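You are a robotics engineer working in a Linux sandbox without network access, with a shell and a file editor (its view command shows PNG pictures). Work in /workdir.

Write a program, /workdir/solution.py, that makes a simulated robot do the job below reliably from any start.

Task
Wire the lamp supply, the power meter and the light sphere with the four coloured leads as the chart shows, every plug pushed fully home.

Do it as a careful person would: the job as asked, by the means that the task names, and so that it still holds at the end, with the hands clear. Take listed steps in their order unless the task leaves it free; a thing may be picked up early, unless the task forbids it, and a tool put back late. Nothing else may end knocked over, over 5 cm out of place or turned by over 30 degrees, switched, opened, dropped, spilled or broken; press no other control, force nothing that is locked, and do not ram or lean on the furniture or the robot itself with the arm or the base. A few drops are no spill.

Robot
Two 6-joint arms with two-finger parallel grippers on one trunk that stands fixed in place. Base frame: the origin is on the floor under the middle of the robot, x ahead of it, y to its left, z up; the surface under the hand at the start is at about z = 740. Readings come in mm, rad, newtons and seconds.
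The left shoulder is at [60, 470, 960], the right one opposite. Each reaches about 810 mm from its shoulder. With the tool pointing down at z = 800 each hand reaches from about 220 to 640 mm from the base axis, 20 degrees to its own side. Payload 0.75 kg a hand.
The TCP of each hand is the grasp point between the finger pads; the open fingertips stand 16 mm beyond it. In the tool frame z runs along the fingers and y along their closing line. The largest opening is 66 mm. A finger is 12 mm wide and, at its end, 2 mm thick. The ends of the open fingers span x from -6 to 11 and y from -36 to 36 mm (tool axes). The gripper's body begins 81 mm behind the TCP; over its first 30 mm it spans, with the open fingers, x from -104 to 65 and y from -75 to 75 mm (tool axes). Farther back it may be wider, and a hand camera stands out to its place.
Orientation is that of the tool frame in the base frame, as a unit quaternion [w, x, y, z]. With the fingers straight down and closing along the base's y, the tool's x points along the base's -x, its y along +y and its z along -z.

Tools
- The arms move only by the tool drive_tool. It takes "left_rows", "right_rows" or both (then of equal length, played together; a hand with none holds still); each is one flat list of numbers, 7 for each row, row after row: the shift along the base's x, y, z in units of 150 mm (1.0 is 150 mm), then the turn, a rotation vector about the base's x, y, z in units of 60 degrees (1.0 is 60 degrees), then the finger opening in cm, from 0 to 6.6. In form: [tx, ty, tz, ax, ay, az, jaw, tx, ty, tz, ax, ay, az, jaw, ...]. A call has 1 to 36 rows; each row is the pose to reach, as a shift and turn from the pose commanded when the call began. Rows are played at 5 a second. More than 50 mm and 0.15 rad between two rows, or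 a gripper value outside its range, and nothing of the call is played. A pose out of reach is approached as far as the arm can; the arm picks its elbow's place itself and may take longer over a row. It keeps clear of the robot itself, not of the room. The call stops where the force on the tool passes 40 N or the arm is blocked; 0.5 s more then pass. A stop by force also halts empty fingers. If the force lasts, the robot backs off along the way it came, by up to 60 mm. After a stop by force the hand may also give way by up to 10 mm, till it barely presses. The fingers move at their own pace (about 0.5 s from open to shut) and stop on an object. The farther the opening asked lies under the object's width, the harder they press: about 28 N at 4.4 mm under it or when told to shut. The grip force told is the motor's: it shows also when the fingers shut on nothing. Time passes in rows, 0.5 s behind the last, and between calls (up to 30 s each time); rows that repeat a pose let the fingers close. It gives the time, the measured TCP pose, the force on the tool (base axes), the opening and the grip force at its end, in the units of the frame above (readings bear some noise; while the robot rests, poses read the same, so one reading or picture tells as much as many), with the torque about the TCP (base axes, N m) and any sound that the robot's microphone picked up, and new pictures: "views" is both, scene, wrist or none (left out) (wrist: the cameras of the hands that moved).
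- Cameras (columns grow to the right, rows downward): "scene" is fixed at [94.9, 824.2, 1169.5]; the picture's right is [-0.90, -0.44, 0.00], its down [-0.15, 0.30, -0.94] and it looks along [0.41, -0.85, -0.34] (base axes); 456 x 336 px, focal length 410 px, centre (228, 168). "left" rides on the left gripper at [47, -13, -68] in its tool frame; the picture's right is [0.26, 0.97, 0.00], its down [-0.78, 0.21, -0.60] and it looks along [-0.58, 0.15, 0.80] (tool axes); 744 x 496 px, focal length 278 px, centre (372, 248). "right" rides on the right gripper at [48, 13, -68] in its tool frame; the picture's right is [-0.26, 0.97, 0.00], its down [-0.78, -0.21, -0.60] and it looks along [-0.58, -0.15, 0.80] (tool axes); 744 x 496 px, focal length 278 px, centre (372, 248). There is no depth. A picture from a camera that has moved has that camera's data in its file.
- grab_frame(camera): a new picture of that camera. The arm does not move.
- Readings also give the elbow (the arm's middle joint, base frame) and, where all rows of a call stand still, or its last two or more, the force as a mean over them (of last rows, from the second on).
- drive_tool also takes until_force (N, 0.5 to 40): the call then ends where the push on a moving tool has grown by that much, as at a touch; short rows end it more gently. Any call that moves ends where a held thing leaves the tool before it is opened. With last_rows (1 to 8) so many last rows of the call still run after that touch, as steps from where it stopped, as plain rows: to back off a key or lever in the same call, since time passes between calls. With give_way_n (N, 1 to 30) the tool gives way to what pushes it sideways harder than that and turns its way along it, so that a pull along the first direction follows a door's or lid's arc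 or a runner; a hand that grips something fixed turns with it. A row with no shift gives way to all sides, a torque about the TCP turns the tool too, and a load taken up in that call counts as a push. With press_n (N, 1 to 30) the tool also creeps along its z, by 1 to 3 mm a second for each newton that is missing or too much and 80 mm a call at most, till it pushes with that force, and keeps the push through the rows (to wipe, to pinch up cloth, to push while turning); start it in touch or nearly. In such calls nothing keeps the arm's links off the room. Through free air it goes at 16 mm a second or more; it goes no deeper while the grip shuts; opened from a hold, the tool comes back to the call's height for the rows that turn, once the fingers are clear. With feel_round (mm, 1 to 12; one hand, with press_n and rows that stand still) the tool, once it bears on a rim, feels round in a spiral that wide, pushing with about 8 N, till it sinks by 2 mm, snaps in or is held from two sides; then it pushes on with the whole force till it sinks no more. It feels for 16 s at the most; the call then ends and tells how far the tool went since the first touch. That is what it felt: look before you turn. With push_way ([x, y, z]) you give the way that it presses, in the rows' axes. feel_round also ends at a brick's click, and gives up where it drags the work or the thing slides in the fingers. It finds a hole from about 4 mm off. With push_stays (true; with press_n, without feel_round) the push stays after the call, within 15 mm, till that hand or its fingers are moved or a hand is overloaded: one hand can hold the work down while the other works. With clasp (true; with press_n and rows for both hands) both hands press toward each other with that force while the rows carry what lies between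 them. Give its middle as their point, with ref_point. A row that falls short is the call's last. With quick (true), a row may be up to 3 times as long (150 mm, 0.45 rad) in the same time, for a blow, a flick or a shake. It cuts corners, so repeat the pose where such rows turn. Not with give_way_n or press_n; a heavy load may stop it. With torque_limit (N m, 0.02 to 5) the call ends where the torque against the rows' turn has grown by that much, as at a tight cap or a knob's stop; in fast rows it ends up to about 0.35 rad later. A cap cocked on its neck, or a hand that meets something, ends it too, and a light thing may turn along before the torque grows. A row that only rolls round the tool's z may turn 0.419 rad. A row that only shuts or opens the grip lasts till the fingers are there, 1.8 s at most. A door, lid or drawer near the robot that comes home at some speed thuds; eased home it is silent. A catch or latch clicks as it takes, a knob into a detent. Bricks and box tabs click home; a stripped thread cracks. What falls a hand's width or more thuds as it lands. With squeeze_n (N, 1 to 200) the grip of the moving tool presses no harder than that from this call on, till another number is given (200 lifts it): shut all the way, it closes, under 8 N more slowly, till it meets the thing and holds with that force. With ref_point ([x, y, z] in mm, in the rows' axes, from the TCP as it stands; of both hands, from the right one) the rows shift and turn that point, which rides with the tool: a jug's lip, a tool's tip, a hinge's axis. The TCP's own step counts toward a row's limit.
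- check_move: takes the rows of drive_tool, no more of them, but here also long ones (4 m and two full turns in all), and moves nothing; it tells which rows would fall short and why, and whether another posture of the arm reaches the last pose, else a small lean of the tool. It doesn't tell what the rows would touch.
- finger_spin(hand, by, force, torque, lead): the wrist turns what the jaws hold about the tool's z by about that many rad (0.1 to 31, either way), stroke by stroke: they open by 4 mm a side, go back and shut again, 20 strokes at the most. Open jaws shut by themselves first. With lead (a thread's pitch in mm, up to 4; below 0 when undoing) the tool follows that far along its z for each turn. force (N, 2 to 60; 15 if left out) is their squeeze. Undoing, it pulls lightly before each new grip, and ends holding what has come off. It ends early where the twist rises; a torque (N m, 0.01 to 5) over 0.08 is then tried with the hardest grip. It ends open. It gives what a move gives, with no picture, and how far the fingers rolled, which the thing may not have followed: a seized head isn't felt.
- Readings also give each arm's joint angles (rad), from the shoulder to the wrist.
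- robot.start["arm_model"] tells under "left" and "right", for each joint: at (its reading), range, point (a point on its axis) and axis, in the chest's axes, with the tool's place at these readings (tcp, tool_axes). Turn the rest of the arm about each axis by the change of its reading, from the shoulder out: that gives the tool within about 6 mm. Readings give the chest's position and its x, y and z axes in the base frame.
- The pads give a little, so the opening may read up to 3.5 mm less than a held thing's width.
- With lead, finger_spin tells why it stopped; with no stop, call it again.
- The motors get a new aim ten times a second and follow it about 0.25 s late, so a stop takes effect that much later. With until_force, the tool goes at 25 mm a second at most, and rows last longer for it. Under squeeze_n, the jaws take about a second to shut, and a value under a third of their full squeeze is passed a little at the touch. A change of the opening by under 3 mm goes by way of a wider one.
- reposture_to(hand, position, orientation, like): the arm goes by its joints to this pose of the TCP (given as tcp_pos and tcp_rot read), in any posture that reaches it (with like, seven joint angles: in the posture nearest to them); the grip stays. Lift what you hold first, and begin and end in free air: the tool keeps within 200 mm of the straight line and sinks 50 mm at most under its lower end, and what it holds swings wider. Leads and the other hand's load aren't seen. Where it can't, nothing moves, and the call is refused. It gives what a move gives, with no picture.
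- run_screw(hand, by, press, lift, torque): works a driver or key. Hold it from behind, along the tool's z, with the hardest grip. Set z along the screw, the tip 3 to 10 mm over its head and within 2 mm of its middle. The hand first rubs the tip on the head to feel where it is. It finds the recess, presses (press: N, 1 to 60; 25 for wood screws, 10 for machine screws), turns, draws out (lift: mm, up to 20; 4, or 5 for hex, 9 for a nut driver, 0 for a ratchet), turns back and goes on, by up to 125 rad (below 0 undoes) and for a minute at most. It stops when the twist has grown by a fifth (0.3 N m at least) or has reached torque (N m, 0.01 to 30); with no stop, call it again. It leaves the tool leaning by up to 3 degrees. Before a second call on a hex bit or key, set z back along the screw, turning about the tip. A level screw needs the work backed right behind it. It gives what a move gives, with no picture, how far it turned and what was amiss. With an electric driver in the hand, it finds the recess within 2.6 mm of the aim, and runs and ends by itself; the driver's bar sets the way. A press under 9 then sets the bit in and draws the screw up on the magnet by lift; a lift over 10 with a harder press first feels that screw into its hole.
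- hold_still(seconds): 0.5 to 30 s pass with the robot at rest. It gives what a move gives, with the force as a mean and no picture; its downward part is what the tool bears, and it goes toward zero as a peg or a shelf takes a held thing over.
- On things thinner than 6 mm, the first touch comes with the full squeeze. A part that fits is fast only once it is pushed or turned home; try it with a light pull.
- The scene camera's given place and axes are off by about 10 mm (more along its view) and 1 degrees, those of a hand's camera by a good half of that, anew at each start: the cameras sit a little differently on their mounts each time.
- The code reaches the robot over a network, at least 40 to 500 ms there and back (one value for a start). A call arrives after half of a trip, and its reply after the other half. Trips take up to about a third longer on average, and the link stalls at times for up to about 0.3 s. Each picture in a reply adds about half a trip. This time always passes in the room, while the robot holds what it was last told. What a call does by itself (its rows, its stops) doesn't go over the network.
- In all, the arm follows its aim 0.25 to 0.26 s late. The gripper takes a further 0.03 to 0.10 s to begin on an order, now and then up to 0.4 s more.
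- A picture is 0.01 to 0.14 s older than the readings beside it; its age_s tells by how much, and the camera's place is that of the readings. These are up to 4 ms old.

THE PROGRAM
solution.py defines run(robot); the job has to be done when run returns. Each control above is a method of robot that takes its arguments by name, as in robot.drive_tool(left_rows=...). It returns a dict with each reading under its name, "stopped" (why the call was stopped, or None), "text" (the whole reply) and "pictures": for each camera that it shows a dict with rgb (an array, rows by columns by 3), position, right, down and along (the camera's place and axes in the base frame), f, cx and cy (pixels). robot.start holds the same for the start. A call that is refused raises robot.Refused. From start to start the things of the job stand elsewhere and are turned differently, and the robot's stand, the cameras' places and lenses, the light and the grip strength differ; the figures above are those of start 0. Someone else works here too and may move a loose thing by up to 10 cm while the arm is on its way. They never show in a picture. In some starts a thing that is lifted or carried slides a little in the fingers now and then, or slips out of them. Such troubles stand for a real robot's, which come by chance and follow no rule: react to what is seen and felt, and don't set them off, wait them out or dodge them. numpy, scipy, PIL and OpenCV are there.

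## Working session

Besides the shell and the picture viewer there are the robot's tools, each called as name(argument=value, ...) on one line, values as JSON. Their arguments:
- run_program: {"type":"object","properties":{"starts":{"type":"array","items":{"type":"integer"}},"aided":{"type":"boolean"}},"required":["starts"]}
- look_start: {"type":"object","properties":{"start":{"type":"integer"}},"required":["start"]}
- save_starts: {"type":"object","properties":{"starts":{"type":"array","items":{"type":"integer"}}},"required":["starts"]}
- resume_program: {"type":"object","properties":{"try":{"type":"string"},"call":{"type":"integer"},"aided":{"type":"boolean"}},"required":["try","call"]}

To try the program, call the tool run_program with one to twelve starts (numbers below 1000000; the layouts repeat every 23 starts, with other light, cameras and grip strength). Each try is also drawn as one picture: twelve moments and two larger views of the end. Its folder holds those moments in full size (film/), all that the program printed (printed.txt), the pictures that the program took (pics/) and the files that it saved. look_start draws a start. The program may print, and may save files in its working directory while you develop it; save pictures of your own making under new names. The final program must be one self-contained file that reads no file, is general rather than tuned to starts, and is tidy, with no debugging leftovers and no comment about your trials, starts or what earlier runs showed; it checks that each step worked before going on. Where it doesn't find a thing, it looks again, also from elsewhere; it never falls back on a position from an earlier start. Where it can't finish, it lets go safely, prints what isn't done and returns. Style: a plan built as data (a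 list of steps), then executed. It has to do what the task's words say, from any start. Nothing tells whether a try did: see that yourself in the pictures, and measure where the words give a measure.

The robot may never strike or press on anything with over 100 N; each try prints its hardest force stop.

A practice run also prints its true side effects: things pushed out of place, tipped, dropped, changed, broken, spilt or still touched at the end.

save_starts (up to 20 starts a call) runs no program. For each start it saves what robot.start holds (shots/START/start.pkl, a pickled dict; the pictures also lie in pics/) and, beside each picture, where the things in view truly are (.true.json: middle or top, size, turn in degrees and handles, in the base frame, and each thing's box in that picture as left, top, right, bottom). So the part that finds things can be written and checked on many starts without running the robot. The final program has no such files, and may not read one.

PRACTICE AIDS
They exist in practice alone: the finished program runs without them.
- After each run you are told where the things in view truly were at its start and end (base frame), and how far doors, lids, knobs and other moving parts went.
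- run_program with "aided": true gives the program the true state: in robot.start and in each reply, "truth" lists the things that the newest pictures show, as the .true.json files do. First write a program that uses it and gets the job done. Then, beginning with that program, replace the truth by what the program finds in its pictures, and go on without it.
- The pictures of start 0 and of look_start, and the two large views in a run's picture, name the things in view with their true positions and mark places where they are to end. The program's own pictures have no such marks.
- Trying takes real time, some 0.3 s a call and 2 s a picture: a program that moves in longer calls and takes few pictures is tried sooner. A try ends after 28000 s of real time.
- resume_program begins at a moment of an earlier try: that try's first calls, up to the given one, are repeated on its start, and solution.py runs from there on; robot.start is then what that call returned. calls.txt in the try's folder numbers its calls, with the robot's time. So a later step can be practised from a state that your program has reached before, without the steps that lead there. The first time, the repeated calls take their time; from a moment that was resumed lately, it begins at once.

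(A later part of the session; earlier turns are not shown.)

View /workdir/tmp/m.png

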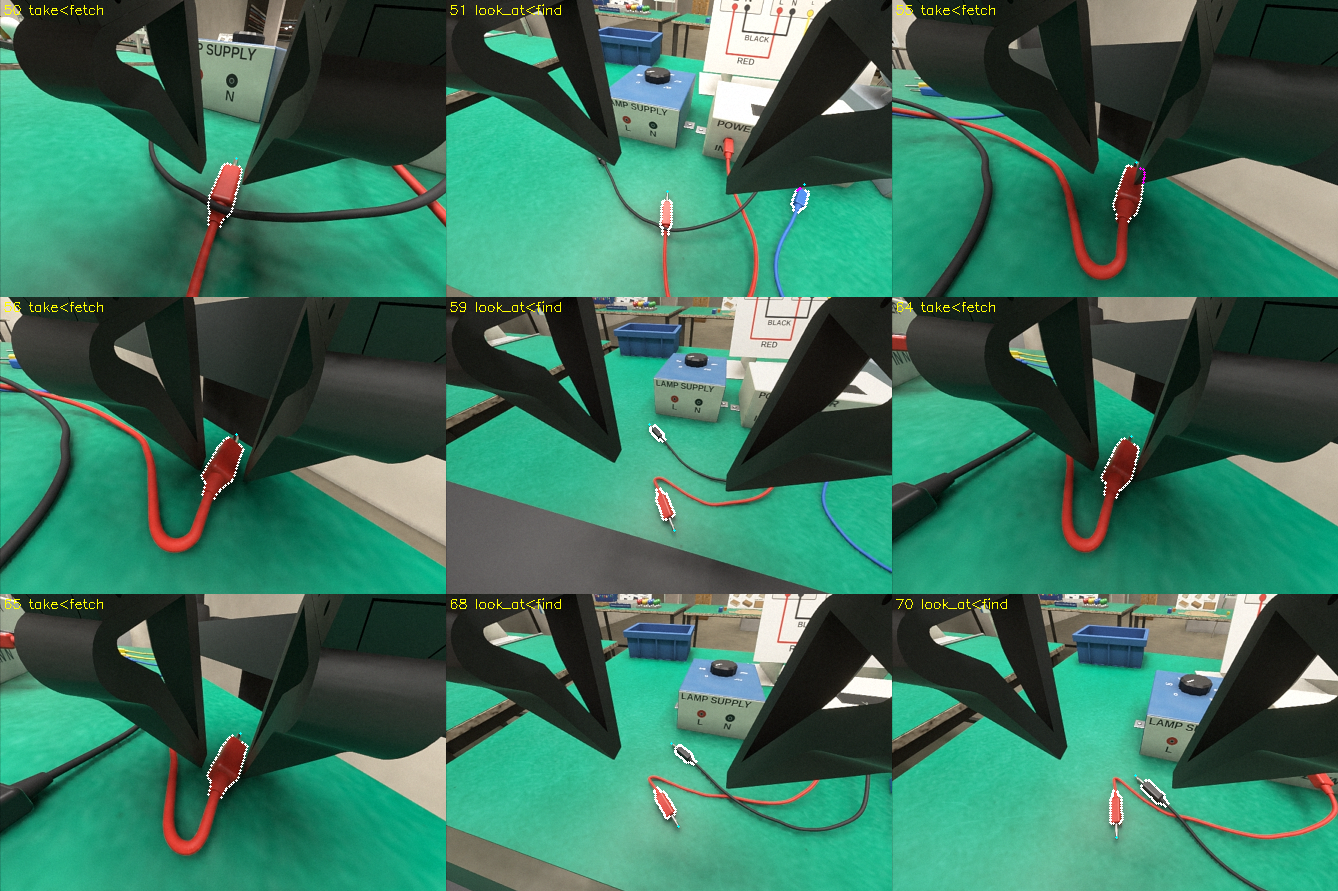

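```bash
cd /workdir && python3 vv.py 016_start154 3 0.6 57 58 66 67 89 90; cat src/c_plugs.py
```

```text
# ---------------------------------------------------------------- plugs

def rod(*stations):
    """Points round the x axis, at (x, radius) stations."""
    turn = np.linspace(0, 2 * np.pi, 16, endpoint=False)
    return np.array([(x, radius * np.cos(a), radius * np.sin(a)) for x, radius in stations for a in turn])


BEVEL = 2.2
BODY = np.array([np.multiply(side, BODY_HALF - BEVEL + BEVEL * unit(np.array(way, float)))
                 for side in itertools.product((1, -1), repeat=3)
                 for way in itertools.product((0, 1), repeat=3) if any(way)])
RELIEF = rod((-BODY_HALF[0], 4.5), (RELIEF_END, 3.0))
PIN = rod((BODY_HALF[0], PIN_RADIUS), (PIN_TIP - 1.5, PIN_RADIUS), (PIN_TIP, 1.0))
CABLE_STUB = rod((RELIEF_END, CABLE_RADIUS), (RELIEF_END - 12, CABLE_RADIUS + 1))


def plug_in(socket, depth, roll=0.0):
    """The pose of a plug whose pin is this deep in a socket (below 0: in front of it)."""
    return frame(socket_point(socket) + [depth - PIN_TIP, 0, 0], turned(0, 0, roll))


def hull_of(view, pose, solid):
    pixels = view.project(carry(pose, solid))
    order = cv2.convexHull(pixels.astype(np.float32), returnPoints=False)[:, 0]
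    sides = np.roll(pixels[order], -1, 0) - pixels[order]
    return solid[order], pixels[order], sides


def plug_outline(view, pose, counts=(44, 20)):
    """Points of a plug that make its outline in this view (plug frame), and the outward normals there (pixels)."""
    hulls = [hull_of(view, pose, solid) for solid in (BODY, RELIEF, PIN, CABLE_STUB)]
    outline = []
    for part, count in enumerate(counts):
        corners, _, sides = hulls[part]
        ends = np.r_[0, np.cumsum(np.linalg.norm(sides, axis=1))]
        at = np.interp((np.arange(count) + 0.5) / count * ends[-1], ends, np.arange(len(ends)))
        side, share = at.astype(int) % len(corners), (at % 1)[:, None]
        points = corners[side] * (1 - share) + np.roll(corners, -1, 0)[side] * share
        normals = unit(sides[side])[:, ::-1] * [1, -1]
        beside = view.project(carry(pose, points)) + normals
        free = np.ones(count, bool)
        for other, (_, pixels, edges) in enumerate(hulls):
            if other != part:
                free &= ((beside[:, None] - pixels) * unit(edges)[:, ::-1] * [1, -1]).sum(2).max(1) > 0.7
        outline.append((points[free], normals[free]))
    return [np.concatenate(column) for column in zip(*outline)]


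class PlugSearch:
    """Lays the shape of a plug of one colour on a picture."""
    BLEED = 0.35

    def __init__(self, view, colour, sight, unknown=0.5):
        self.view, self.mask = view, view.masks[colour]
        self.contrast = contrast_image(view.rgb, colour)
        self.other_leads = np.max([mask for other, mask in view.masks.items() if other != colour], 0)
        self.evidence = np.maximum(self.mask * sight, unknown * np.maximum(1 - sight, self.other_leads))

    def outline(self, pose):
        points, normals = plug_outline(self.view, pose)
        scale = self.view.focal / np.linalg.norm(pose[:3, 3] - self.view.eye)
        return points, self.view.project(carry(pose, points)), normals, scale

    def in_sight(self, pixels, normals):
        """Which points of an outline are hidden neither by a finger nor by another lead."""
        return (self.view.sees(pixels + 2 * normals) & self.view.sees(pixels - normals)
                & (sample(self.other_leads, pixels - 2 * normals) < 0.5))

    def colour_at(self, points):
        return sample(self.evidence, self.view.project(points))

    def filled(self, pose):
        """How much a plug's back shows its colour."""
        return self.colour_at(carry(pose, [(x, y, 3) for x in range(-24, 13, 3) for y in (-2, 2)])).mean()

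    def colour_match(self, pose):
        """The share of the outline in sight that has the colour inside and not outside, and the share in sight."""
        _, pixels, normals, scale = self.outline(pose)
        gap = max(2.2, 1.5 * scale) * normals
        seen = self.in_sight(pixels, gap / 2)
        fits = sample(self.mask, pixels - gap) - sample(self.mask, pixels + gap) > 0.35
        return (fits & seen).sum() / max(seen.sum(), 1), seen.mean()

    def edge_match(self, pose):
        """The share of the outline in sight that lies on an edge of the picture."""
        _, pixels, normals, _ = self.outline(pose)
        offset, before, after = find_edges(self.contrast, pixels, normals, 3)
        seen = self.in_sight(pixels, normals)
        return (seen & (np.abs(offset + self.BLEED) < 1.2) & (after - before > 10)).sum() / max(seen.sum(), 12)

    def slide(self, pose, steps):
        """Of the given small steps from a pose, the one that best lays the outline round the colour."""
        points, _, normals, scale = self.outline(pose)
        pixels = self.view.project(np.einsum("nij,kj->nki", pose[:3] @ steps, np.c_[points, np.ones(len(points))]))
        gaps = [gap * max(1.2, scale) * normals for gap in (1, 2.2)]
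        contrast = sum(sample(self.evidence, pixels - gap) - sample(self.evidence, pixels + gap) for gap in gaps)
        return pose @ steps[contrast.mean(1).argmax()]

    def fit(self, pose, spread):
        """Lay the outline on the picture's edges. The spread is how far the plug may leave the given pose."""
        error = np.zeros(6)
        for reach in (2.0, 1.2, 1.0):
            points, pixels, normals, scale = self.outline(pose @ nudge(error))
            offset, before, after = find_edges(self.contrast, pixels, normals, max(reach * scale, 1.5))
            good = self.in_sight(pixels + normals * offset[:, None], normals) & (after - before > 10)
            weight = good / 0.7 / np.sqrt(1 + (offset / max(0.4 * reach * scale, 0.7)) ** 4)
            slopes = [((self.view.project(carry(pose @ nudge(error + step), points)) - pixels) * normals).sum(1) / 1e-4
                      for step in np.eye(6) * 1e-4]
            rows = np.vstack([np.diag(1 / np.array(spread)), np.transpose(slopes) * weight[:, None]])
            error += np.linalg.lstsq(rows, np.r_[-error / spread, (offset + self.BLEED) * weight], rcond=None)[0]
        return pose @ nudge(error)


class LooseSearch(PlugSearch):
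    """Finds plugs that lie on the table or across another lead."""
    BLEED = 0.45
    # How a plug may rest: the height of its middle, and its pitch.
    RESTS = [(6.5, 0), (9, -8), (10, 10), (12, -14), (14, 0), (15, 20), (18, -26), (21, 0), (21, 32)]
    STEPS = np.array([frame((x, y, 0), turned(yaw)) for x in range(-14, 15, 2) for y in range(-4, 5)
                      for yaw in range(-12, 13, 4)])
    SPREAD = (6, 6, 1.0, 0.15, 0.04, 0.3)
    TRIALS = np.array([frame(axes=turned(yaw)) @ frame((x, y, 0)) for yaw in range(0, 360, 10)
                       for x in range(-12, 13, 3) for y in (-4, -2, 0, 2, 4)])
    INSIDE = [*itertools.product((-13, -6, 0, 6, 10, 13), (-4.5, 4.5)), *itertools.product(range(-45, -17, 4), [0])]
    OUTSIDE = [*itertools.product(range(-12, 13, 8), (-11, 11)), *itertools.product((19, 23), (-5, 5)),
               *itertools.product((-20, -25), (-8, 8)), *itertools.product((36, 40, 44), [0])]

    def __init__(self, view, colour, sight):
        super().__init__(view, colour, sight, unknown=0.3)

    def locate(self, guess):
        """The pose of the plug near a guess. Only from nearby can it be told how the plug rests."""
        starts = [guess]
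        if np.linalg.norm(guess[:3, 3] - self.view.eye) < 190:
            middle = self.view.project(guess[:3, 3])
            starts += [frame(self.view.hit(middle, 2, height), turned(heading(guess), pitch) @ turned(roll=roll))
                       for roll in (0, -30, 30) for height, pitch in self.RESTS]
        best = (-np.inf, guess)
        for start in starts:
            pose = self.fit(self.slide(start, self.STEPS), self.SPREAD)
            match, seen = self.colour_match(pose)
            raised = max(0, abs(pose[2, 3] - BODY_HALF[2]) - 1.5) + max(0, abs(pitch_of(pose)) - 3) / 3
            score = (match + self.edge_match(pose)) / 2 - 0.3 * (1 - seen) - min(raised / 40, 0.08)
            best = max(best, (score, pose), key=lambda entry: entry[0])
            if best[0] > 0.9:
                break
        return best[1]

    def track(self, guess):
        """The pose of a plug that is still about where it was, or None."""
        pose = self.locate(guess)
        match, seen = self.colour_match(pose)
        return pose if match + self.edge_match(pose) > 1.25 and seen > 0.4 else None

    def cable_share(self, pose, side):
        """How much cable leaves the plug's rear (side -1) or lies before its pin (side 1)."""
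        fan = [[(side * x, slope * (x - 27), 0) for x in range(36, 52, 3)] for slope in np.linspace(-0.5, 0.5, 11)]
        return self.colour_at(carry(level(pose), fan)).mean(1).max()

    def thick_spots(self):
        """Places on the table where the colour is wider than a cable."""
        across = np.arange(-400.0, 400) + self.view.eye[1]
        grid = np.stack(np.meshgrid(np.arange(-380.0, 120), across, [BODY_HALF[2]], indexing="ij"), -1)[:, :, 0]
        flat = (self.colour_at(grid) > 0.5).astype(np.uint8)
        depth = cv2.GaussianBlur(cv2.distanceTransform(flat, cv2.DIST_L2, 5), (0, 0), 2.5)
        peaks = (depth == cv2.dilate(depth, np.ones((15, 15)))) & (depth > 3.8) & (depth < 18)
        return [spot for spot in grid[peaks] if unit(self.view.eye - spot)[2] > 0.35 and abs(spot[1]) < 600]

    def find_all(self):
        """[(trust, pose)] of the plugs in the picture, no two of them in one place."""
        inside, outside = (np.einsum("nij,kj->nki", self.TRIALS[:, :3], [(x, y, 0, 1) for x, y in points])
                           for points in (self.INSIDE, self.OUTSIDE))
        found, kept = [], []
        for spot in self.thick_spots():
            around = np.minimum(*(self.colour_at(spot + outside + [0, 0, z]) for z in (-5, 5)))
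            scores = self.colour_at(spot + inside).mean(1) - around.mean(1)
            backward = self.TRIALS[:, :3, 0] @ self.TRIALS[scores.argmax(), :3, 0] < 0
            for best in (scores.argmax(), (scores * backward).argmax()):
                if scores[best] > max(0.55, scores.max() - 0.2):
                    pose = self.locate(shifted(self.TRIALS[best], spot))
                    found.append((self.trust(pose), pose))
        for trust, pose in sorted(found, key=lambda entry: -entry[0]):
            if trust and all(np.linalg.norm(difference(other, pose)[:3] * [0.5, 1.2, 0.5]) > 14 for _, other in kept):
                kept.append((trust, pose))
        return kept

    def trust(self, pose):
        match, seen = self.colour_match(pose)
        tail = self.cable_share(pose, -1) - self.cable_share(pose, 1)
        whole = seen > 0.7 and self.view.sees(self.view.project(carry(pose, np.r_[BODY, CABLE_STUB]))).all()
        return match * (0.8 + 0.2 * tail) * (1 if whole and tail > 0 else 0.6) * (match > 0.55 and seen > 0.55)

    def covered(self, pose, rear, front):
        """Whether another lead passes over this stretch of a plug's axis."""
        spine = [(x, 0, np.interp(x, (-60, RELIEF_END, -BODY_HALF[0]), (-3, 0, 3))) for x in range(rear, front)]
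        return np.convolve(self.hidden_by_lead(carry(pose, spine)), np.ones(3) / 3).max() > 0.6

    def hidden_by_lead(self, points):
        return sample(self.other_leads * self.view.clear * (1 - self.mask), self.view.project(points))

    def trace_cable(self, plug):
        """[(cost, pose)] of places to take the cable behind a plug, each with the pose of a plug lying there.

        Good ones have nothing beside them, and lie behind any lead that passes over the cable near the plug.
        """
        pose = shifted(level(plug), (0, 0, BODY_HALF[2] - 1.5 - plug[2, 3])) @ frame((RELIEF_END, 0, 0))
        ahead = np.array(list(itertools.product(range(-16, 0, 2), (-1.5, 0, 1.5), [-1])))
        along = [(x, 0, -1) for x in range(-8, 9, 2)]
        beside = list(itertools.product(range(-14, 15, 2), (-15, -12, -9, -6, 6, 9, 12, 15), [-1]))
        spots = []
        for count in range(16):
            turn = max(range(-24, 25, 3),
                       key=lambda yaw: self.colour_at(carry(pose, ahead @ turned(yaw).T)).mean() - abs(yaw) / 500)
            pose = pose @ frame(axes=turned(turn)) @ frame((-8, 0, 0))
            if count < 8 and self.hidden_by_lead(carry(pose, along)).mean() > 0.15:
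                spots = [(max(cost, 6), spot) for cost, spot in spots]
            cable = sample(self.mask * self.view.clear, self.view.project(carry(pose, along))).mean()
            crowd = sample(np.maximum(self.mask, self.other_leads), self.view.project(carry(pose, beside))).mean()
            spots.append((10 * (1 - cable) + 40 * crowd + count / 12, pose))
        return spots


def table_in_sight(view, boxes):
    """1 where neither a finger nor one of the boxes hides the table."""
    covered = np.zeros(view.clear.shape, np.uint8)
    for low, high in boxes:
        corners = np.array(list(itertools.product(*np.linspace(low, high, 6).T)))
        corners = corners[(corners - view.eye) @ view.camera[:3, 2] > 10]
        if len(corners):
            view.paint(covered, corners)
    return view.clear * (1 - covered)


HELD_SPREAD = (2, 0.6, 2, 0.02, 0.05, 0.02)
HELD_STEPS = np.array([frame((x, 0, z), turned(0, pitch)) for x in range(-12, 13, 2) for z in range(-6, 7)
                       for pitch in range(-30, 31, 5)])


def find_held_plug(view, colour, expected):
    """The pose of the plug between the fingers, also if it has slid; None if it is not there."""
    search = PlugSearch(view, colour, view.clear)
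    squared = view.tool @ between_pads(inverse(view.tool) @ expected)
    poses = [search.fit(pose, HELD_SPREAD) for pose in (expected, search.slide(squared, HELD_STEPS))]
    best = max(poses, key=lambda pose: search.edge_match(pose) + 0.1 * (pose is poses[0]))
    return best if search.edge_match(best) > 0.5 and search.filled(best) > 0.55 else None


class SeatedSearch(PlugSearch):
    """Leaves out the front edge of a plug, which merges with the ring of its socket."""
    SPREAD = (3, 2, 1, 0.2, 0.02, 0.02)
    STEPS = np.array([frame((x, y, 0)) for x in range(-14, 4) for y in range(-3, 4)])

    def outline(self, pose):
        points, pixels, normals, scale = super().outline(pose)
        rear = points[:, 0] < BODY_HALF[0] - 3
        return points[rear], pixels[rear], normals[rear], scale


def find_seated_plug(view, colour, socket):
    """The pose of the plug of this colour in a socket; None if there is none."""
    search = SeatedSearch(view, colour, view.clear)
    pose = max((search.fit(search.slide(plug_in(socket, PIN_LENGTH, roll), search.STEPS), search.SPREAD)
                for roll in (-30, 0, 30)), key=search.edge_match)
    sure = search.edge_match(pose) > 0.6 and search.filled(pose) > 0.6
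    panel = np.median(np.r_[0, view.hit(find_panel_foot(view, [socket]), 2, PANEL_FOOT)[:, 0]])
    return shifted(pose, (-0.75 * panel, 0, 0)) if sure and 4 < pin_tip(pose)[0] < PIN_LENGTH + 3.5 else None


def pin_tip(plug):
    return carry(plug, (PIN_TIP, 0, 0))


def resting(plug):
    """A loose plug's pose without its roll, and without the scatter of the fit if it lies flat."""
    if plug[2, 3] > BODY_HALF[2] + 3 or abs(pitch_of(plug)) > 6:
        return frame(plug[:3, 3], turned(heading(plug), pitch_of(plug)))
    return shifted(level(plug), (0, 0, 0.6 * (BODY_HALF[2] - plug[2, 3])))


def between_pads(held):
    """A plug's pose in the tool frame, once the closing pads have centred and squared it."""
    along, across = unit(held[:3, 0] * [1, 0, 1]), np.array([0, -np.sign(held[0, 0]), 0])
    return frame(held[:3, 3] * [1, 0, 1], np.transpose([along, across, np.cross(along, across)]))


def plug_cover(view, plug):
    """1 where a plug covers the picture."""
    cover = np.zeros(view.clear.shape, np.uint8)
    for solid in (BODY, RELIEF, PIN):
        view.paint(cover, carry(plug, solid))
    return cv2.dilate(cover, np.ones((5, 5)))


def free_spot(view, colour, plug):
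    """Where along a lying plug's body the fingertips meet the least of other leads."""
    leads = (sum(view.masks.values()) - view.masks[colour] * plug_cover(view, plug)) * view.clear
    tips = np.array(list(itertools.product(range(-8, 9, 2), range(-14, 15, 2), (-3, 5))), float)
    return min(np.arange(-9.0, 4), key=lambda along: abs(along + 3) / 300
               + sample(leads, view.project(carry(resting(plug), tips + [along, 0, 0]))).mean())


def solid_mask(view, colour, width):
    """1 where a colour shows at least this many pixels wide."""
    mask = (view.masks[colour] * view.clear > 0.45).astype(np.uint8)
    return cv2.morphologyEx(mask, cv2.MORPH_OPEN, np.ones((width, width)))


def leads_over(view, colour, plug):
    """For each other lead, the area (mm²) that each pixel shows of it over the front of a held plug."""
    zone = np.zeros(view.clear.shape, np.uint8)
    view.paint(zone, carry(plug, list(itertools.product((-10, 28), (-9, 9), (2, 18)))))
    area = (np.linalg.norm(plug[:3, 3] - view.eye) / view.focal) ** 2
    return np.dstack([solid_mask(view, other, 6) * zone * area for other in WIRING if other != colour])


def upper_lead(view, colours, point):
    """Of two leads that cross near a point, the one that the picture shows unbroken; None if that is not clear."""
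    masks = [solid_mask(view, colour, 3) for colour in colours]
    meeting = np.min([cv2.dilate(mask, np.ones((11, 11))) for mask in masks], 0)
    _, zones, _, middles = cv2.connectedComponentsWithStats(cv2.dilate(meeting, np.ones((21, 21))))
    near = [k for k in range(1, len(middles)) if np.linalg.norm(view.hit(middles[k], 2, 0) - point) < 70]

    def cuts(colour, mask):
        """Black is too like the shadows to be judged, so the other lead decides."""
        areas = [cv2.connectedComponentsWithStats(mask * (zones == k))[2][1:, cv2.CC_STAT_AREA] for k in near]
        return 0.5 if colour == "black" else any((pieces > 35).sum() > 1 for pieces in areas)

    first, second = map(cuts, colours, masks)
    return colours[int(first > second)] if near and first != second else None


def best_peek(view, held, tool, hole):
    """The small step aside from a pose that lets the camera best see a socket past the fingers and the held plug."""
    free = view.clear * (1 - plug_cover(view, view.tool @ held))

    def shown(aside):
        ring = carry(view.tool @ inverse(shifted(tool, aside)), hole + (RING_RADIUS + 2) * SPOKES)
        return sample(free, view.project(ring)).mean() - np.linalg.norm(aside) / 50

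    return np.array(max(itertools.product([0], range(-16, 17, 2), range(-16, 1, 2)), key=shown), float)


def find_hole(view, expected, plug, reach):
    """The middle of the socket in front of a held plug; the expected place if too little of its ring shows."""
    ring = fit_ring(view, expected, reach, plug_cover(view, plug))
    return view.hit(ring.pixel, 0, 0.0) if ring and ring.share > 0.35 else expected
```

View /workdir/tmp/m.png

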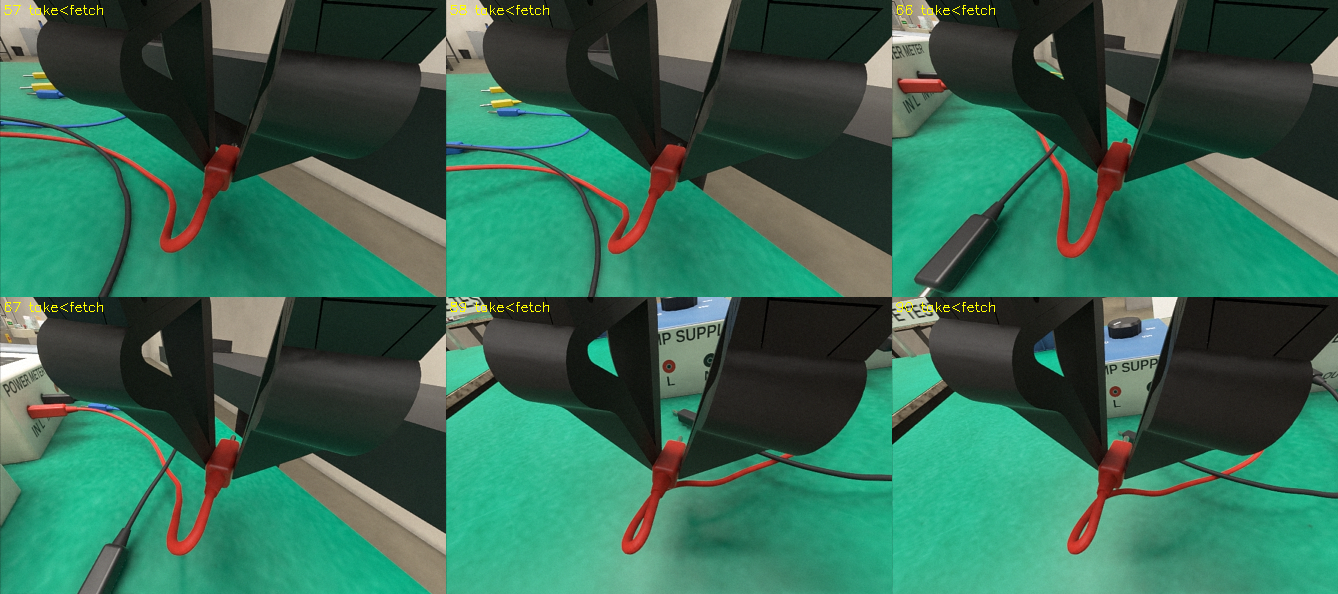

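```bash
cd /workdir && cat src/a_geometry.py; cat ed.py
```

```text
"""Wire the lamp supply, the power meter and the light sphere with four leads.

Work is done in the bench frame (mm): the front panels lie in x = 0 and face -x, y runs to the left along the
row of sockets with 0 in the middle of the meter, and z = 0 is the table top.
"""
import functools
import itertools
from dataclasses import dataclass

import cv2
import numpy as np
from scipy.optimize import least_squares
from scipy.spatial.transform import Rotation

HANDS = ("left", "right")
TABLE_HEIGHT = 740.0
TABLE_EDGE = 200.0
# The root of the fingers has to stay beyond this x or above this z of the base frame.
STAND_ZONE = (243.0, 850.0)

# The instruments: sockets from left to right, with their distance from the middle of the meter.
SOCKETS = ("supply L", "supply N", "meter IN L", "meter IN N", "meter OUT L", "meter OUT N", "sphere L", "sphere N")
SOCKET_Y = np.array([265.0, 215.0, 85.0, 35.0, -35.0, -85.0, -225.0, -275.0])
SOCKET_Z = 45.0
PANEL_FOOT = 2.5
RING_RADIUS = 8.0
# Their three cases, the supply's knob and the mounting lugs, each as two opposite corners of a box.
CASES = np.array([[(0, 171, 0), (180, 309, 84)], [(0, -120, 0), (160, 120, 84)], [(0, -329, 0), (275, -171, 84)],
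                  [(45, 213, 0), (120, 267, 104)], [(72, 145, 0), (104, 335, 8)], [(64, -146, 0), (96, 146, 8)],
                  [(122, -355, 0), (154, -145, 8)]], float)
SPHERE_CENTRE, SPHERE_RADIUS = np.array([142.0, -250.0, 200.0]), 104.0

# The chart: each lead and its two sockets, the left one first.
WIRING = {"red": ("supply L", "meter IN L"), "black": ("supply N", "meter IN N"),
          "yellow": ("meter OUT L", "sphere L"), "blue": ("meter OUT N", "sphere N")}
LEAD_SOCKETS = {colour: [SOCKETS.index(name) for name in names] for colour, names in WIRING.items()}
SOCKET_COLOUR = {socket: colour for colour, sockets in LEAD_SOCKETS.items() for socket in sockets}

# A plug's frame sits in the middle of its body, with x toward the pin.
BODY_HALF = np.array([16.0, 6.5, 6.5])
PIN_LENGTH = 17.0
PIN_TIP = BODY_HALF[0] + PIN_LENGTH
PIN_RADIUS = 2.0
RELIEF_END = -26.0
CABLE_RADIUS = 2.2
CABLE_LENGTH = 325.0

OPEN = 66.0
PAD_MIDDLE = (3.4, 0, 12)
FINGERTIP = (8.3, 0, 16)
FINGERS_DOWN = np.diag([-1.0, 1.0, -1.0])


class Trouble(Exception):
    """A step did not work out."""


class Snag(Trouble):
    """A hand, or the plug in it, is caught by something."""


# ---------------------------------------------------------------- geometry

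def rot(vector):
    return cv2.Rodrigues(np.asarray(vector, float))[0]


def rot_vector(matrix):
    return Rotation.from_matrix(matrix).as_rotvec()


def frame(position=(0, 0, 0), axes=np.eye(3)):
    pose = np.eye(4)
    pose[:3, :3], pose[:3, 3] = axes, position
    return pose


def nudge(six):
    """The pose made of a shift and a rotation vector."""
    return frame(six[:3], rot(six[3:]))


def inverse(pose):
    return frame(-pose[:3, 3] @ pose[:3, :3], pose[:3, :3].T)


def carry(pose, points):
    return np.asarray(points, float) @ pose[:3, :3].T + pose[:3, 3]


def difference(pose, other):
    """Shift and rotation vector that lead from pose to other, in the axes of pose."""
    step = inverse(pose) @ other
    return np.r_[step[:3, 3], rot_vector(step[:3, :3])]


def turned(yaw=0.0, pitch=0.0, roll=0.0):
    """Axes turned by yaw about z, rolled about their x and then pitched nose up (degrees)."""
    return Rotation.from_euler("ZXY", [yaw, roll, -pitch], degrees=True).as_matrix()


def heading(pose):
    return np.degrees(np.arctan2(pose[1, 0], pose[0, 0]))


def shifted(pose, shift):
    return frame(shift) @ pose


def level(pose):
    return frame(pose[:3, 3], turned(heading(pose)))


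def pitch_of(pose):
    return np.degrees(np.arcsin(pose[2, 0]))


def apart(pose, other):
    return np.linalg.norm(pose[:3, 3] - other[:3, 3])


def blend(pose, other, share):
    return pose @ nudge(difference(pose, other) * share)


def unit(vectors):
    return vectors / (np.linalg.norm(vectors, axis=-1, keepdims=True) + 1e-12)


class Chain:
    """Kinematics of one arm in the base frame, from the model that the robot tells."""
    MOVING = [0, 1, 3, 4, 5, 6]

    def __init__(self, start, hand):
        model = start["arm_model"][hand]
        chest = np.array(start["chest position"])
        self.rest = np.array(model["at"])[self.MOVING]
        self.limits = np.array(model["range"])[self.MOVING]
        self.points = np.array(model["point"])[self.MOVING] + chest
        self.axes = unit(np.array(model["axis"])[self.MOVING])
        self.tool = frame(model["tcp"] + chest, Rotation.from_matrix(np.transpose(model["tool_axes"])).as_matrix())

    def links(self, angles):
        poses = [np.eye(4)]
        for axis, point, angle in zip(self.axes, self.points, angles - self.rest):
            turn = rot(axis * angle)
            poses.append(poses[-1] @ frame(point - turn @ point, turn))
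        return poses

    def forward(self, angles):
        return self.links(angles)[-1] @ self.tool

    def jacobian(self, angles):
        links = np.array(self.links(angles))
        pose = links[-1] @ self.tool
        axes = np.einsum("nij,nj->ni", links[:-1, :3, :3], self.axes)
        points = np.einsum("nij,nj->ni", links[:-1, :3, :3], self.points) + links[:-1, :3, 3]
        return pose, np.vstack([np.cross(axes, pose[:3, 3] - points).T, axes.T])

    def sharpen(self, angles, pose):
        """The joint readings, made more exact by the tool pose that was read with them."""
        angles = np.array(angles, float)[self.MOVING]
        found, jacobian = self.jacobian(angles)
        weight = np.array([1, 1, 1, 300, 300, 300])
        miss = np.r_[pose[:3, 3] - found[:3, 3], rot_vector(pose[:3, :3] @ found[:3, :3].T)]
        rows = np.vstack([jacobian * weight[:, None], 20 * np.eye(6)])
        return angles + np.linalg.lstsq(rows, np.r_[miss * weight, np.zeros(6)], rcond=None)[0]

    def solve(self, goal, angles, margin=0.02):
        """Joint angles near the given ones that reach the goal, or None."""
        angles = np.array(angles, float)
        for _ in range(25):
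            pose, jacobian = self.jacobian(angles)
            miss = np.r_[goal[:3, 3] - pose[:3, 3], rot_vector(goal[:3, :3] @ pose[:3, :3].T)]
            step = np.linalg.lstsq(jacobian, miss, rcond=None)[0]
            size = np.abs(step).max()
            angles += step * min(1.0, 0.4 / (size + 1e-12))
            if size < 1e-4:
                inside = (angles > self.limits[:, 0] + margin) & (angles < self.limits[:, 1] - margin)
                return angles if inside.all() and np.linalg.norm(miss[:3]) < 1 else None
        return None

    def reach(self, position, angles):
        """These joint angles, with shoulder and elbow changed so that the tool comes to a position."""
        angles = np.array(angles, float)
        for _ in range(5):
            pose, jacobian = self.jacobian(angles)
            angles[:3] += np.linalg.lstsq(jacobian[:3, :3], position - pose[:3, 3], rcond=None)[0]
        return angles


def sub(path, old, new, count=1):
    path='/workdir/'+path
    s=open(path).read()
    assert s.count(old)>=1 and (count==0 or s.count(old)==count), (path, s.count(old), old[:60])
    open(path,'w').write(s.replace(old,new))
def between(path, start, end, new):
    "replace from start (inclusive) to end (exclusive; None = end of file)"
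    path='/workdir/'+path
    s=open(path).read()
    assert s.count(start)==1, (path, s.count(start), start)
    a=s.index(start); b=len(s) if end is None else s.index(end,a+len(start))
    open(path,'w').write(s[:a]+new+s[b:])
```

```bash
cd /workdir && cat src/b_pictures.py
```

```text
# ---------------------------------------------------------------- pictures

def sample(image, pixels):
    """Bilinear values of an image at (..., 2) pixel positions."""
    flat = np.asarray(pixels, np.float32).reshape(-1, 2)
    count = len(flat)
    grid = np.zeros((count // 1000 + 1, 1000, 2), np.float32)
    grid.reshape(-1, 2)[:count] = flat
    values = cv2.remap(image, grid, None, cv2.INTER_LINEAR, borderMode=cv2.BORDER_REPLICATE)
    return values.reshape((-1,) + image.shape[2:])[:count].reshape(np.shape(pixels)[:-1] + image.shape[2:])


def contrast_image(rgb, colour):
    """An image that rises from a plug of this colour to whatever lies round it."""
    if colour == "black":
        return 14 * (2 * np.sqrt(rgb[..., 1] + 5) - np.sqrt(rgb[..., 0] + 5))
    return rgb ** 2 / 255 @ np.float32({"red": (-1, 1, 0), "yellow": (-1, 0, 1), "blue": (0, 1, -1)}[colour])


def colour_masks(rgb):
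    """For each colour of lead, how much each pixel looks like it (0 to 1)."""
    red, green, blue = np.moveaxis(cv2.GaussianBlur(rgb, (0, 0), 0.6), -1, 0)

    def over(a, b, low, high):
        return np.clip(((a - b) / (a + b + 30) - low) / (high - low), 0, 1)

    masks = {"yellow": over(np.minimum(red, green), blue, 0.06, 0.16) * over(2 * green, red + blue, 0.0, 0.03),
             "blue": over(blue, np.maximum(red, green), 0.02, 0.10) * over(blue, red, 0.08, 0.16)}
    masks["red"] = over(red, green, 0.06, 0.16) * (1 - masks["yellow"])
    level = cv2.GaussianBlur(contrast_image(rgb, "black"), (0, 0), 0.7)
    around = cv2.blur(cv2.morphologyEx(cv2.blur(level, (5, 5)), cv2.MORPH_CLOSE, np.ones((61, 61))), (9, 9))
    darker = 1 - level / np.maximum(around, 150) + 0.12 * (1 - over(green, red, 0.03, 0.12))
    coloured = cv2.dilate(sum(masks.values()), np.ones((3, 3)))
    masks["black"] = np.clip((darker - 0.2) / 0.14, 0, 1) * np.clip(1 - 2 * coloured, 0, 1)
    return masks


def finger_solids(opening):
    """Convex pieces that cover both fingers, in the tool frame."""
    sections = [(16, -1.5, 8.3, 0, 2), (-24, -16, 16.8, 4, 19.5), (-36, -20, 21, 5, 33), (-60, -26, 24, 6, 36),
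                (-90, -26, 26, 3, 40)]
    rings = [[(x, y + opening / 2, z) for x in (front, back) for y in (inner, outer)]
             for z, front, back, inner, outer in sections]
    return [np.array(a + b) * [1, side, 1] for a, b in zip(rings, rings[1:]) for side in (1, -1)]


class View:
    """A picture of a hand camera, with the arm's joint angles and the camera's pose in the bench frame."""

    def __init__(self, picture, angles, opening):
        self.rgb = np.asarray(picture["rgb"], np.float32)
        self.focal = picture["f"]
        self.centre = np.array([picture["cx"], picture["cy"]]) - 0.5
        self.angles, self.opening = angles, opening
        self.tool = self.camera = self.clear = None

    def settle(self, tool, mount):
        """Set the camera's pose, and mark as clear what the fingers do not cover."""
        self.tool, self.camera = tool, tool @ mount
        covered = np.zeros(self.rgb.shape[:2], np.uint8)
        for solid in finger_solids(self.opening):
            self.paint(covered, carry(tool, solid))
        covered[[0, -1]] = covered[:, [0, -1]] = 1
        self.clear = 1 - cv2.dilate(covered, np.ones((3, 3))).astype(np.float32)

    def masks(self):
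        return colour_masks(self.rgb)

    @property
    def eye(self):
        return self.camera[:3, 3]

    def project(self, points):
        local = (np.asarray(points, float) - self.eye) @ self.camera[:3, :3]
        return local[..., :2] / np.maximum(local[..., 2:], 2.0) * self.focal + self.centre

    def rays(self, pixels):
        flat = (np.asarray(pixels, float) - self.centre) / self.focal
        return np.concatenate([flat, np.ones_like(flat[..., :1])], -1) @ self.camera[:3, :3].T

    def hit(self, pixels, axis, level):
        """Where the rays through these pixels meet the plane on which that coordinate has this level."""
        rays = self.rays(pixels)
        return self.eye + rays * ((level - self.eye[axis]) / rays[..., axis])[..., None]

    def sees(self, pixels):
        return sample(self.clear, pixels) > 0.99

    def paint(self, mask, points):
        outline = cv2.convexHull(np.round(self.project(points) * 8).astype(np.int32))
        cv2.fillConvexPoly(mask, outline, 1, shift=3)


def find_edges(image, pixels, normals, reach, step=0.25):
    """Along each normal, the offset of the steepest rise of the image, and the values before and after it."""
    offsets = np.arange(-reach - 2.5, reach + 2.6, step)
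    profile = sample(image, pixels[:, None] + normals[:, None] * offsets[:, None])
    profile = cv2.GaussianBlur(profile, (13, 1), 0.5 / step)
    near, far = round(1 / step), round(2.5 / step)
    inner = np.arange(far, len(offsets) - far)
    best = inner[(profile[:, inner + near] - profile[:, inner - near]).argmax(1)]
    rows = np.arange(len(pixels))
    return offsets[best], profile[rows, best - far], profile[rows, best + far]


def fit_mount(views, told):
    """The camera's pose on the hand, from the outline of the open fingers."""
    half = np.mean([view.opening for view in views]) / 2
    focal, centre = views[0].focal, views[0].centre
    image = np.mean([view.rgb[..., 1] for view in views], 0)
    lines = np.array([[(-1.5, 0, 16), (-16, 4, -24)], [(-1.5, 0, 16), (8.3, 0, 16.1)],
                      [(8.3, 1.9, 16.1), (14.3, 15.1, -14)]]) + [0, half, 0]
    lines = np.concatenate([lines, lines * [1, -1, 1]])
    share = np.linspace(0.12, 0.88, 12)[:, None]
    points = np.concatenate([a + share * (b - a) for a, b in lines])
    along = np.repeat(lines[:, 1] - lines[:, 0], len(share), 0)
    inside = np.sign(points[:, 1:2]) * [0, half + 2, 0] + [3, 0, 0]

    def mount(error):
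        return frame(told[:3, 3] + error[:3], rot(error[3:]) @ told[:3, :3])

    def project(error, where):
        local = carry(inverse(mount(error)), where)
        return local[..., :2] / local[..., 2:] * focal + centre

    def outline(error):
        pixels = project(error, points)
        normals = unit(project(error, points + 0.01 * along) - pixels)[:, ::-1] * [1, -1]
        return pixels, normals * np.sign(((pixels - project(error, inside)) * normals).sum(1, keepdims=True))

    error = np.zeros(6)
    normals = outline(error)[1]
    shifts = np.array(list(itertools.product(range(-18, 19, 2), range(-14, 15, 2), range(-22, 23, 2))), float)
    trials, flattened = project(error, points - shifts[:, None]), np.clip(image, 50, 110)
    contrast = sum(sample(flattened, trials + k * normals) - sample(flattened, trials - k * normals) for k in (3, 8))
    error[:3] = shifts[contrast.mean(1).argmax()]
    for reach in (10, 5, 3):
        pixels, normals = outline(error)
        offset, before, after = find_edges(image, pixels, normals, reach)
        edge, good = pixels + normals * offset[:, None], after - before > 15
        error = least_squares(lambda e: np.r_[((project(e, points) - edge) * normals).sum(1) * good,
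                                              e / [8, 8, 8, 0.004, 0.004, 0.004]],
                              error, loss="soft_l1", x_scale="jac").x
    return mount(error)


# ---------------------------------------------------------------- sockets

SPOKES = np.array([(0, np.cos(turn), np.sin(turn)) for turn in np.linspace(0, 2 * np.pi, 48, endpoint=False)])


@dataclass
class Ring:
    pixel: np.ndarray
    point: np.ndarray
    red: bool
    share: float


def fit_ring(view, guess, reach=2.5, hidden=None, roundness=0.35):
    """The socket ring near a guessed point; its distance follows from its size. None if there is no ring."""
    centre, radius = np.array(guess, float), RING_RADIUS
    green = view.rgb[..., 1] ** 2
    for span in (reach, 1.2):
        pixels = view.project(centre + radius * SPOKES)
        outward = view.project(centre + (radius + 1) * SPOKES) - pixels
        scale = np.linalg.norm(outward, axis=1).mean()
        if not 0.3 < scale < 8:
            return None
        offset, before, after = find_edges(green, pixels, unit(outward), max(span * scale, 1.5))
        edge = pixels + unit(outward) * offset[:, None]
        good = view.sees(edge) & (before < 0.56 * after)
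        if hidden is not None:
            good &= sample(hidden, edge) == 0
        rim = view.hit(edge, 0, centre[0])[:, 1:]
        for tolerance in (2.0, 1.0, 0.5, 0.3, 0.3):
            if good.sum() < 12:
                return None
            miss = np.linalg.norm(rim - centre[1:], axis=1) - radius
            weight = good / (1 + (miss / tolerance) ** 2)
            rows = np.vstack([np.c_[unit(rim - centre[1:]), np.ones(len(rim))] * weight[:, None], [0, 0, 0.5]])
            step = np.linalg.lstsq(rows, np.r_[miss * weight, 0.5 * (RING_RADIUS - radius)], rcond=None)[0]
            centre[1:] += step[:2]
            radius += step[2]
        if not 4 < radius < 14:
            return None
    good &= np.abs(miss) < max(roundness, 0.6 / scale)
    if good.sum() < 12:
        return None
    face = np.median(sample(view.rgb, view.project(centre + 0.6 * radius * SPOKES[good])), 0)
    around = np.median(sample(view.rgb, view.project(centre + 1.3 * radius * SPOKES[good])), 0)
    if face[1] > 0.7 * around[1]:
        return None
    tint = face / (around + 1)
    return Ring(view.project(centre), view.eye + (centre - view.eye) * RING_RADIUS / radius,
                tint[0] > 1.6 * tint[1] and tint[0] > 0.5, good.mean())


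def find_rings(view):
    """All whole socket rings in a picture."""
    green = view.rgb[..., 1].astype(np.uint8)
    background = cv2.morphologyEx(cv2.blur(green, (3, 3)), cv2.MORPH_CLOSE, np.ones((61, 61)))
    rings = []
    for level in (0.55, 0.7):
        dark = (green < level * background).astype(np.uint8)
        for outline in cv2.findContours(dark, cv2.RETR_LIST, cv2.CHAIN_APPROX_NONE)[0]:
            area = -cv2.contourArea(outline, True)
            if not 40 < area < 4000 or area < 0.88 * cv2.contourArea(cv2.convexHull(outline)):
                continue
            pixel = outline[:, 0].mean(0)
            if view.rays(pixel)[0] < 0.3 or any(np.linalg.norm(pixel - ring.pixel) < 4 for ring in rings):
                continue
            shape = view.hit(outline[:, 0], 0, view.eye[0] + 100) - view.eye
            size = np.sqrt(cv2.contourArea(shape[:, 1:].astype(np.float32)) * (1 + len(outline) / 2 / area) / np.pi)
            ring = fit_ring(view, view.eye + shape.mean(0) * RING_RADIUS / size, roundness=1.0)
            if ring and ring.share > 0.8:
                distance = np.linalg.norm(ring.point - view.eye)
                hole = sample(view.rgb, ring.pixel)[1] < 0.7 * sample(background, ring.pixel)
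                if hole and abs(ring.point[2] - SOCKET_Z) < 20 + 0.12 * distance:
                    rings.append(ring)
    return rings


def row_misfit(view, rings, indices):
    """How badly these rings fit these sockets of a straight row that may stand anywhere."""
    rows, wanted = [], []
    for ring, index in zip(rings, indices):
        ray = ring.point - view.eye
        along = np.outer(unit(ray), unit(ray))
        weight = ((np.eye(3) - along) / 0.001 + along / 0.08) / np.linalg.norm(ray)
        rows.append(np.hstack([weight, weight * SOCKET_Y[index]]))
        wanted.append(weight @ ray)
    line, misfit = np.linalg.lstsq(np.vstack(rows), np.concatenate(wanted), rcond=None)[:2]
    return misfit.sum() + ((np.linalg.norm(line[3:]) - 1) / 0.06) ** 2


def name_rings(view, rings):
    """Tell the sockets by their spacing alone: {socket index: ring}, empty if that is not clear."""
    rings = sorted(rings, key=lambda ring: -np.arctan2(*(ring.point - view.eye)[1::-1]))
    for count in range(min(len(rings), len(SOCKETS)), 3, -1):
        readings = [(row_misfit(view, some, indices), dict(zip(indices, some)))
                    for some in itertools.combinations(rings, count)
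                    for indices in itertools.combinations(range(len(SOCKETS)), count)
                    if all(ring.red == (index % 2 == 0) for ring, index in zip(some, indices))]
        readings = sorted(readings, key=lambda reading: reading[0]) + [(np.inf, {})] * 2
        if readings[0][0] < 5 * count and readings[1][0] > readings[0][0] + 8:
            return readings[0][1]
    return {}


def socket_point(index):
    return np.array([0.0, SOCKET_Y[index], SOCKET_Z])


def match_rings(view, rings, within):
    """Tell the sockets by where they are expected: {socket index: ring}."""
    found = {}
    for ring in rings:
        places = np.array([socket_point(k) for k in range(len(SOCKETS))]) - view.eye
        misses = np.linalg.norm(np.cross(places, unit(view.rays(ring.pixel))), axis=1)
        index = min(range(0 if ring.red else 1, len(SOCKETS), 2), key=lambda k: misses[k])
        size = np.linalg.norm(ring.point - view.eye) / np.linalg.norm(places[index])
        if misses[index] < within and abs(size - 1) < 0.2:
            found[index] = ring
    return found


def greenness(rgb):
    return (rgb[..., 1] - rgb[..., 0]) / (rgb[..., 1] + rgb[..., 0] + 20)


def find_panel_foot(view, indices):
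    """Pixels of the line in which the panels meet the table, under the given sockets."""
    points = np.array([[0, SOCKET_Y[k] + aside, PANEL_FOOT] for k in indices for aside in (-16, -6, 6, 16)], float)
    pixels = view.project(points)
    down = view.project(points - [0, 0, 1]) - pixels
    offset, before, after = find_edges(-view.rgb[..., 0], pixels, unit(down), 4 * np.linalg.norm(down, axis=1).mean())
    edge = pixels + unit(down) * offset[:, None]
    above, below = edge - 3 * unit(down), edge + 3 * unit(down)
    good = view.sees(above) & view.sees(below)
    return edge[good & (greenness(sample(view.rgb, below)) > greenness(sample(view.rgb, above)) + 0.15)]


class Calibration:
    """What turns one arm's joint readings into true poses in the bench frame.

    Its values: the base in the bench frame (x, y, z, yaw), five joint offsets and the hand's own small offset.
    """
    SPREAD = np.array([300, 300, 10, 0.3, 0.008, 0.008, 0.05, 0.03, 0.04, 1.5, 1.5, 1.5, 0.004, 0.004, 0.004])
    PLAY = np.array([0.002, 0.0012, 0.0012, 0.0012, 0.0015, 0.0015])

    def __init__(self, chain, mount):
        self.chain, self.mount = chain, mount
        self.restart()

    def restart(self, base=None):
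        """Forget all sightings. Without a better guess the bench is taken to stand half a metre ahead."""
        self.prior = np.r_[(-500.0, 0.0) if base is None else base, -TABLE_HEIGHT, np.zeros(12)]
        self.values = self.prior.copy()
        self.sightings = []

    def base(self, values=None):
        values = self.values if values is None else values
        return frame(values[:3], rot([0, 0, values[3]]))

    def tool(self, angles, values=None):
        values = self.values if values is None else values
        return self.base(values) @ self.chain.forward(angles + np.r_[0, values[4:9]]) @ nudge(values[9:])

    def angles(self, tool, near, margin=0.02):
        """The joint readings at which the tool truly has this pose, or None if it is out of reach."""
        offsets = np.r_[0, self.values[4:9]]
        found = self.chain.solve(inverse(self.base()) @ tool @ inverse(nudge(self.values[9:])), near + offsets, margin)
        return None if found is None else found - offsets

    def place(self, view):
        view.settle(self.tool(view.angles), self.mount)

    def misses(self, sighting, values, play=0.0):
        view, rings, foot = sighting
        view.camera = self.tool(view.angles + play, values) @ self.mount
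        points = np.array([socket_point(k) for k in rings])
        across = view.project(points) - [pixel for pixel, _ in rings.values()]
        size = np.linalg.norm(points - view.eye, axis=1) / [distance for _, distance in rings.values()] - 1
        off_line = unit(view.rays(foot)) @ unit(np.cross(view.eye - [0, 0, PANEL_FOOT], [0, 1, 0])) * view.focal
        return np.r_[across.ravel() / 0.3, size / 0.12, off_line / 0.8]

    def add(self, view, rings):
        rings = {k: (ring.pixel, np.linalg.norm(ring.point - view.eye)) for k, ring in rings.items()}
        self.sightings.append((view, rings, np.zeros((0, 2))))
        self.refit()
        self.sightings[-1] = (view, rings, find_panel_foot(view, rings))
        return self.refit()

    def refit(self):
        """Fit all sightings, allowing for some play of the joints in each. Gives the misfit that remains."""
        whiteners = []
        for sighting in self.sightings:
            rest = self.misses(sighting, self.values)
            play = np.array([self.misses(sighting, self.values, step) - rest for step in np.diag(self.PLAY)])
            variance, ways = np.linalg.eigh(np.eye(len(rest)) + play.T @ play)
            whiteners.append(ways / np.sqrt(variance) @ ways.T)

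        def residuals(values):
            return np.concatenate([w @ self.misses(s, values) for w, s in zip(whiteners, self.sightings)]
                                  + [(values - self.prior) / self.SPREAD])

        fit = least_squares(residuals, self.values, x_scale="jac", loss="soft_l1", f_scale=2.0, ftol=1e-4, max_nfev=30)
        self.values = fit.x
        return np.sqrt(np.mean(residuals(fit.x) ** 2))
```

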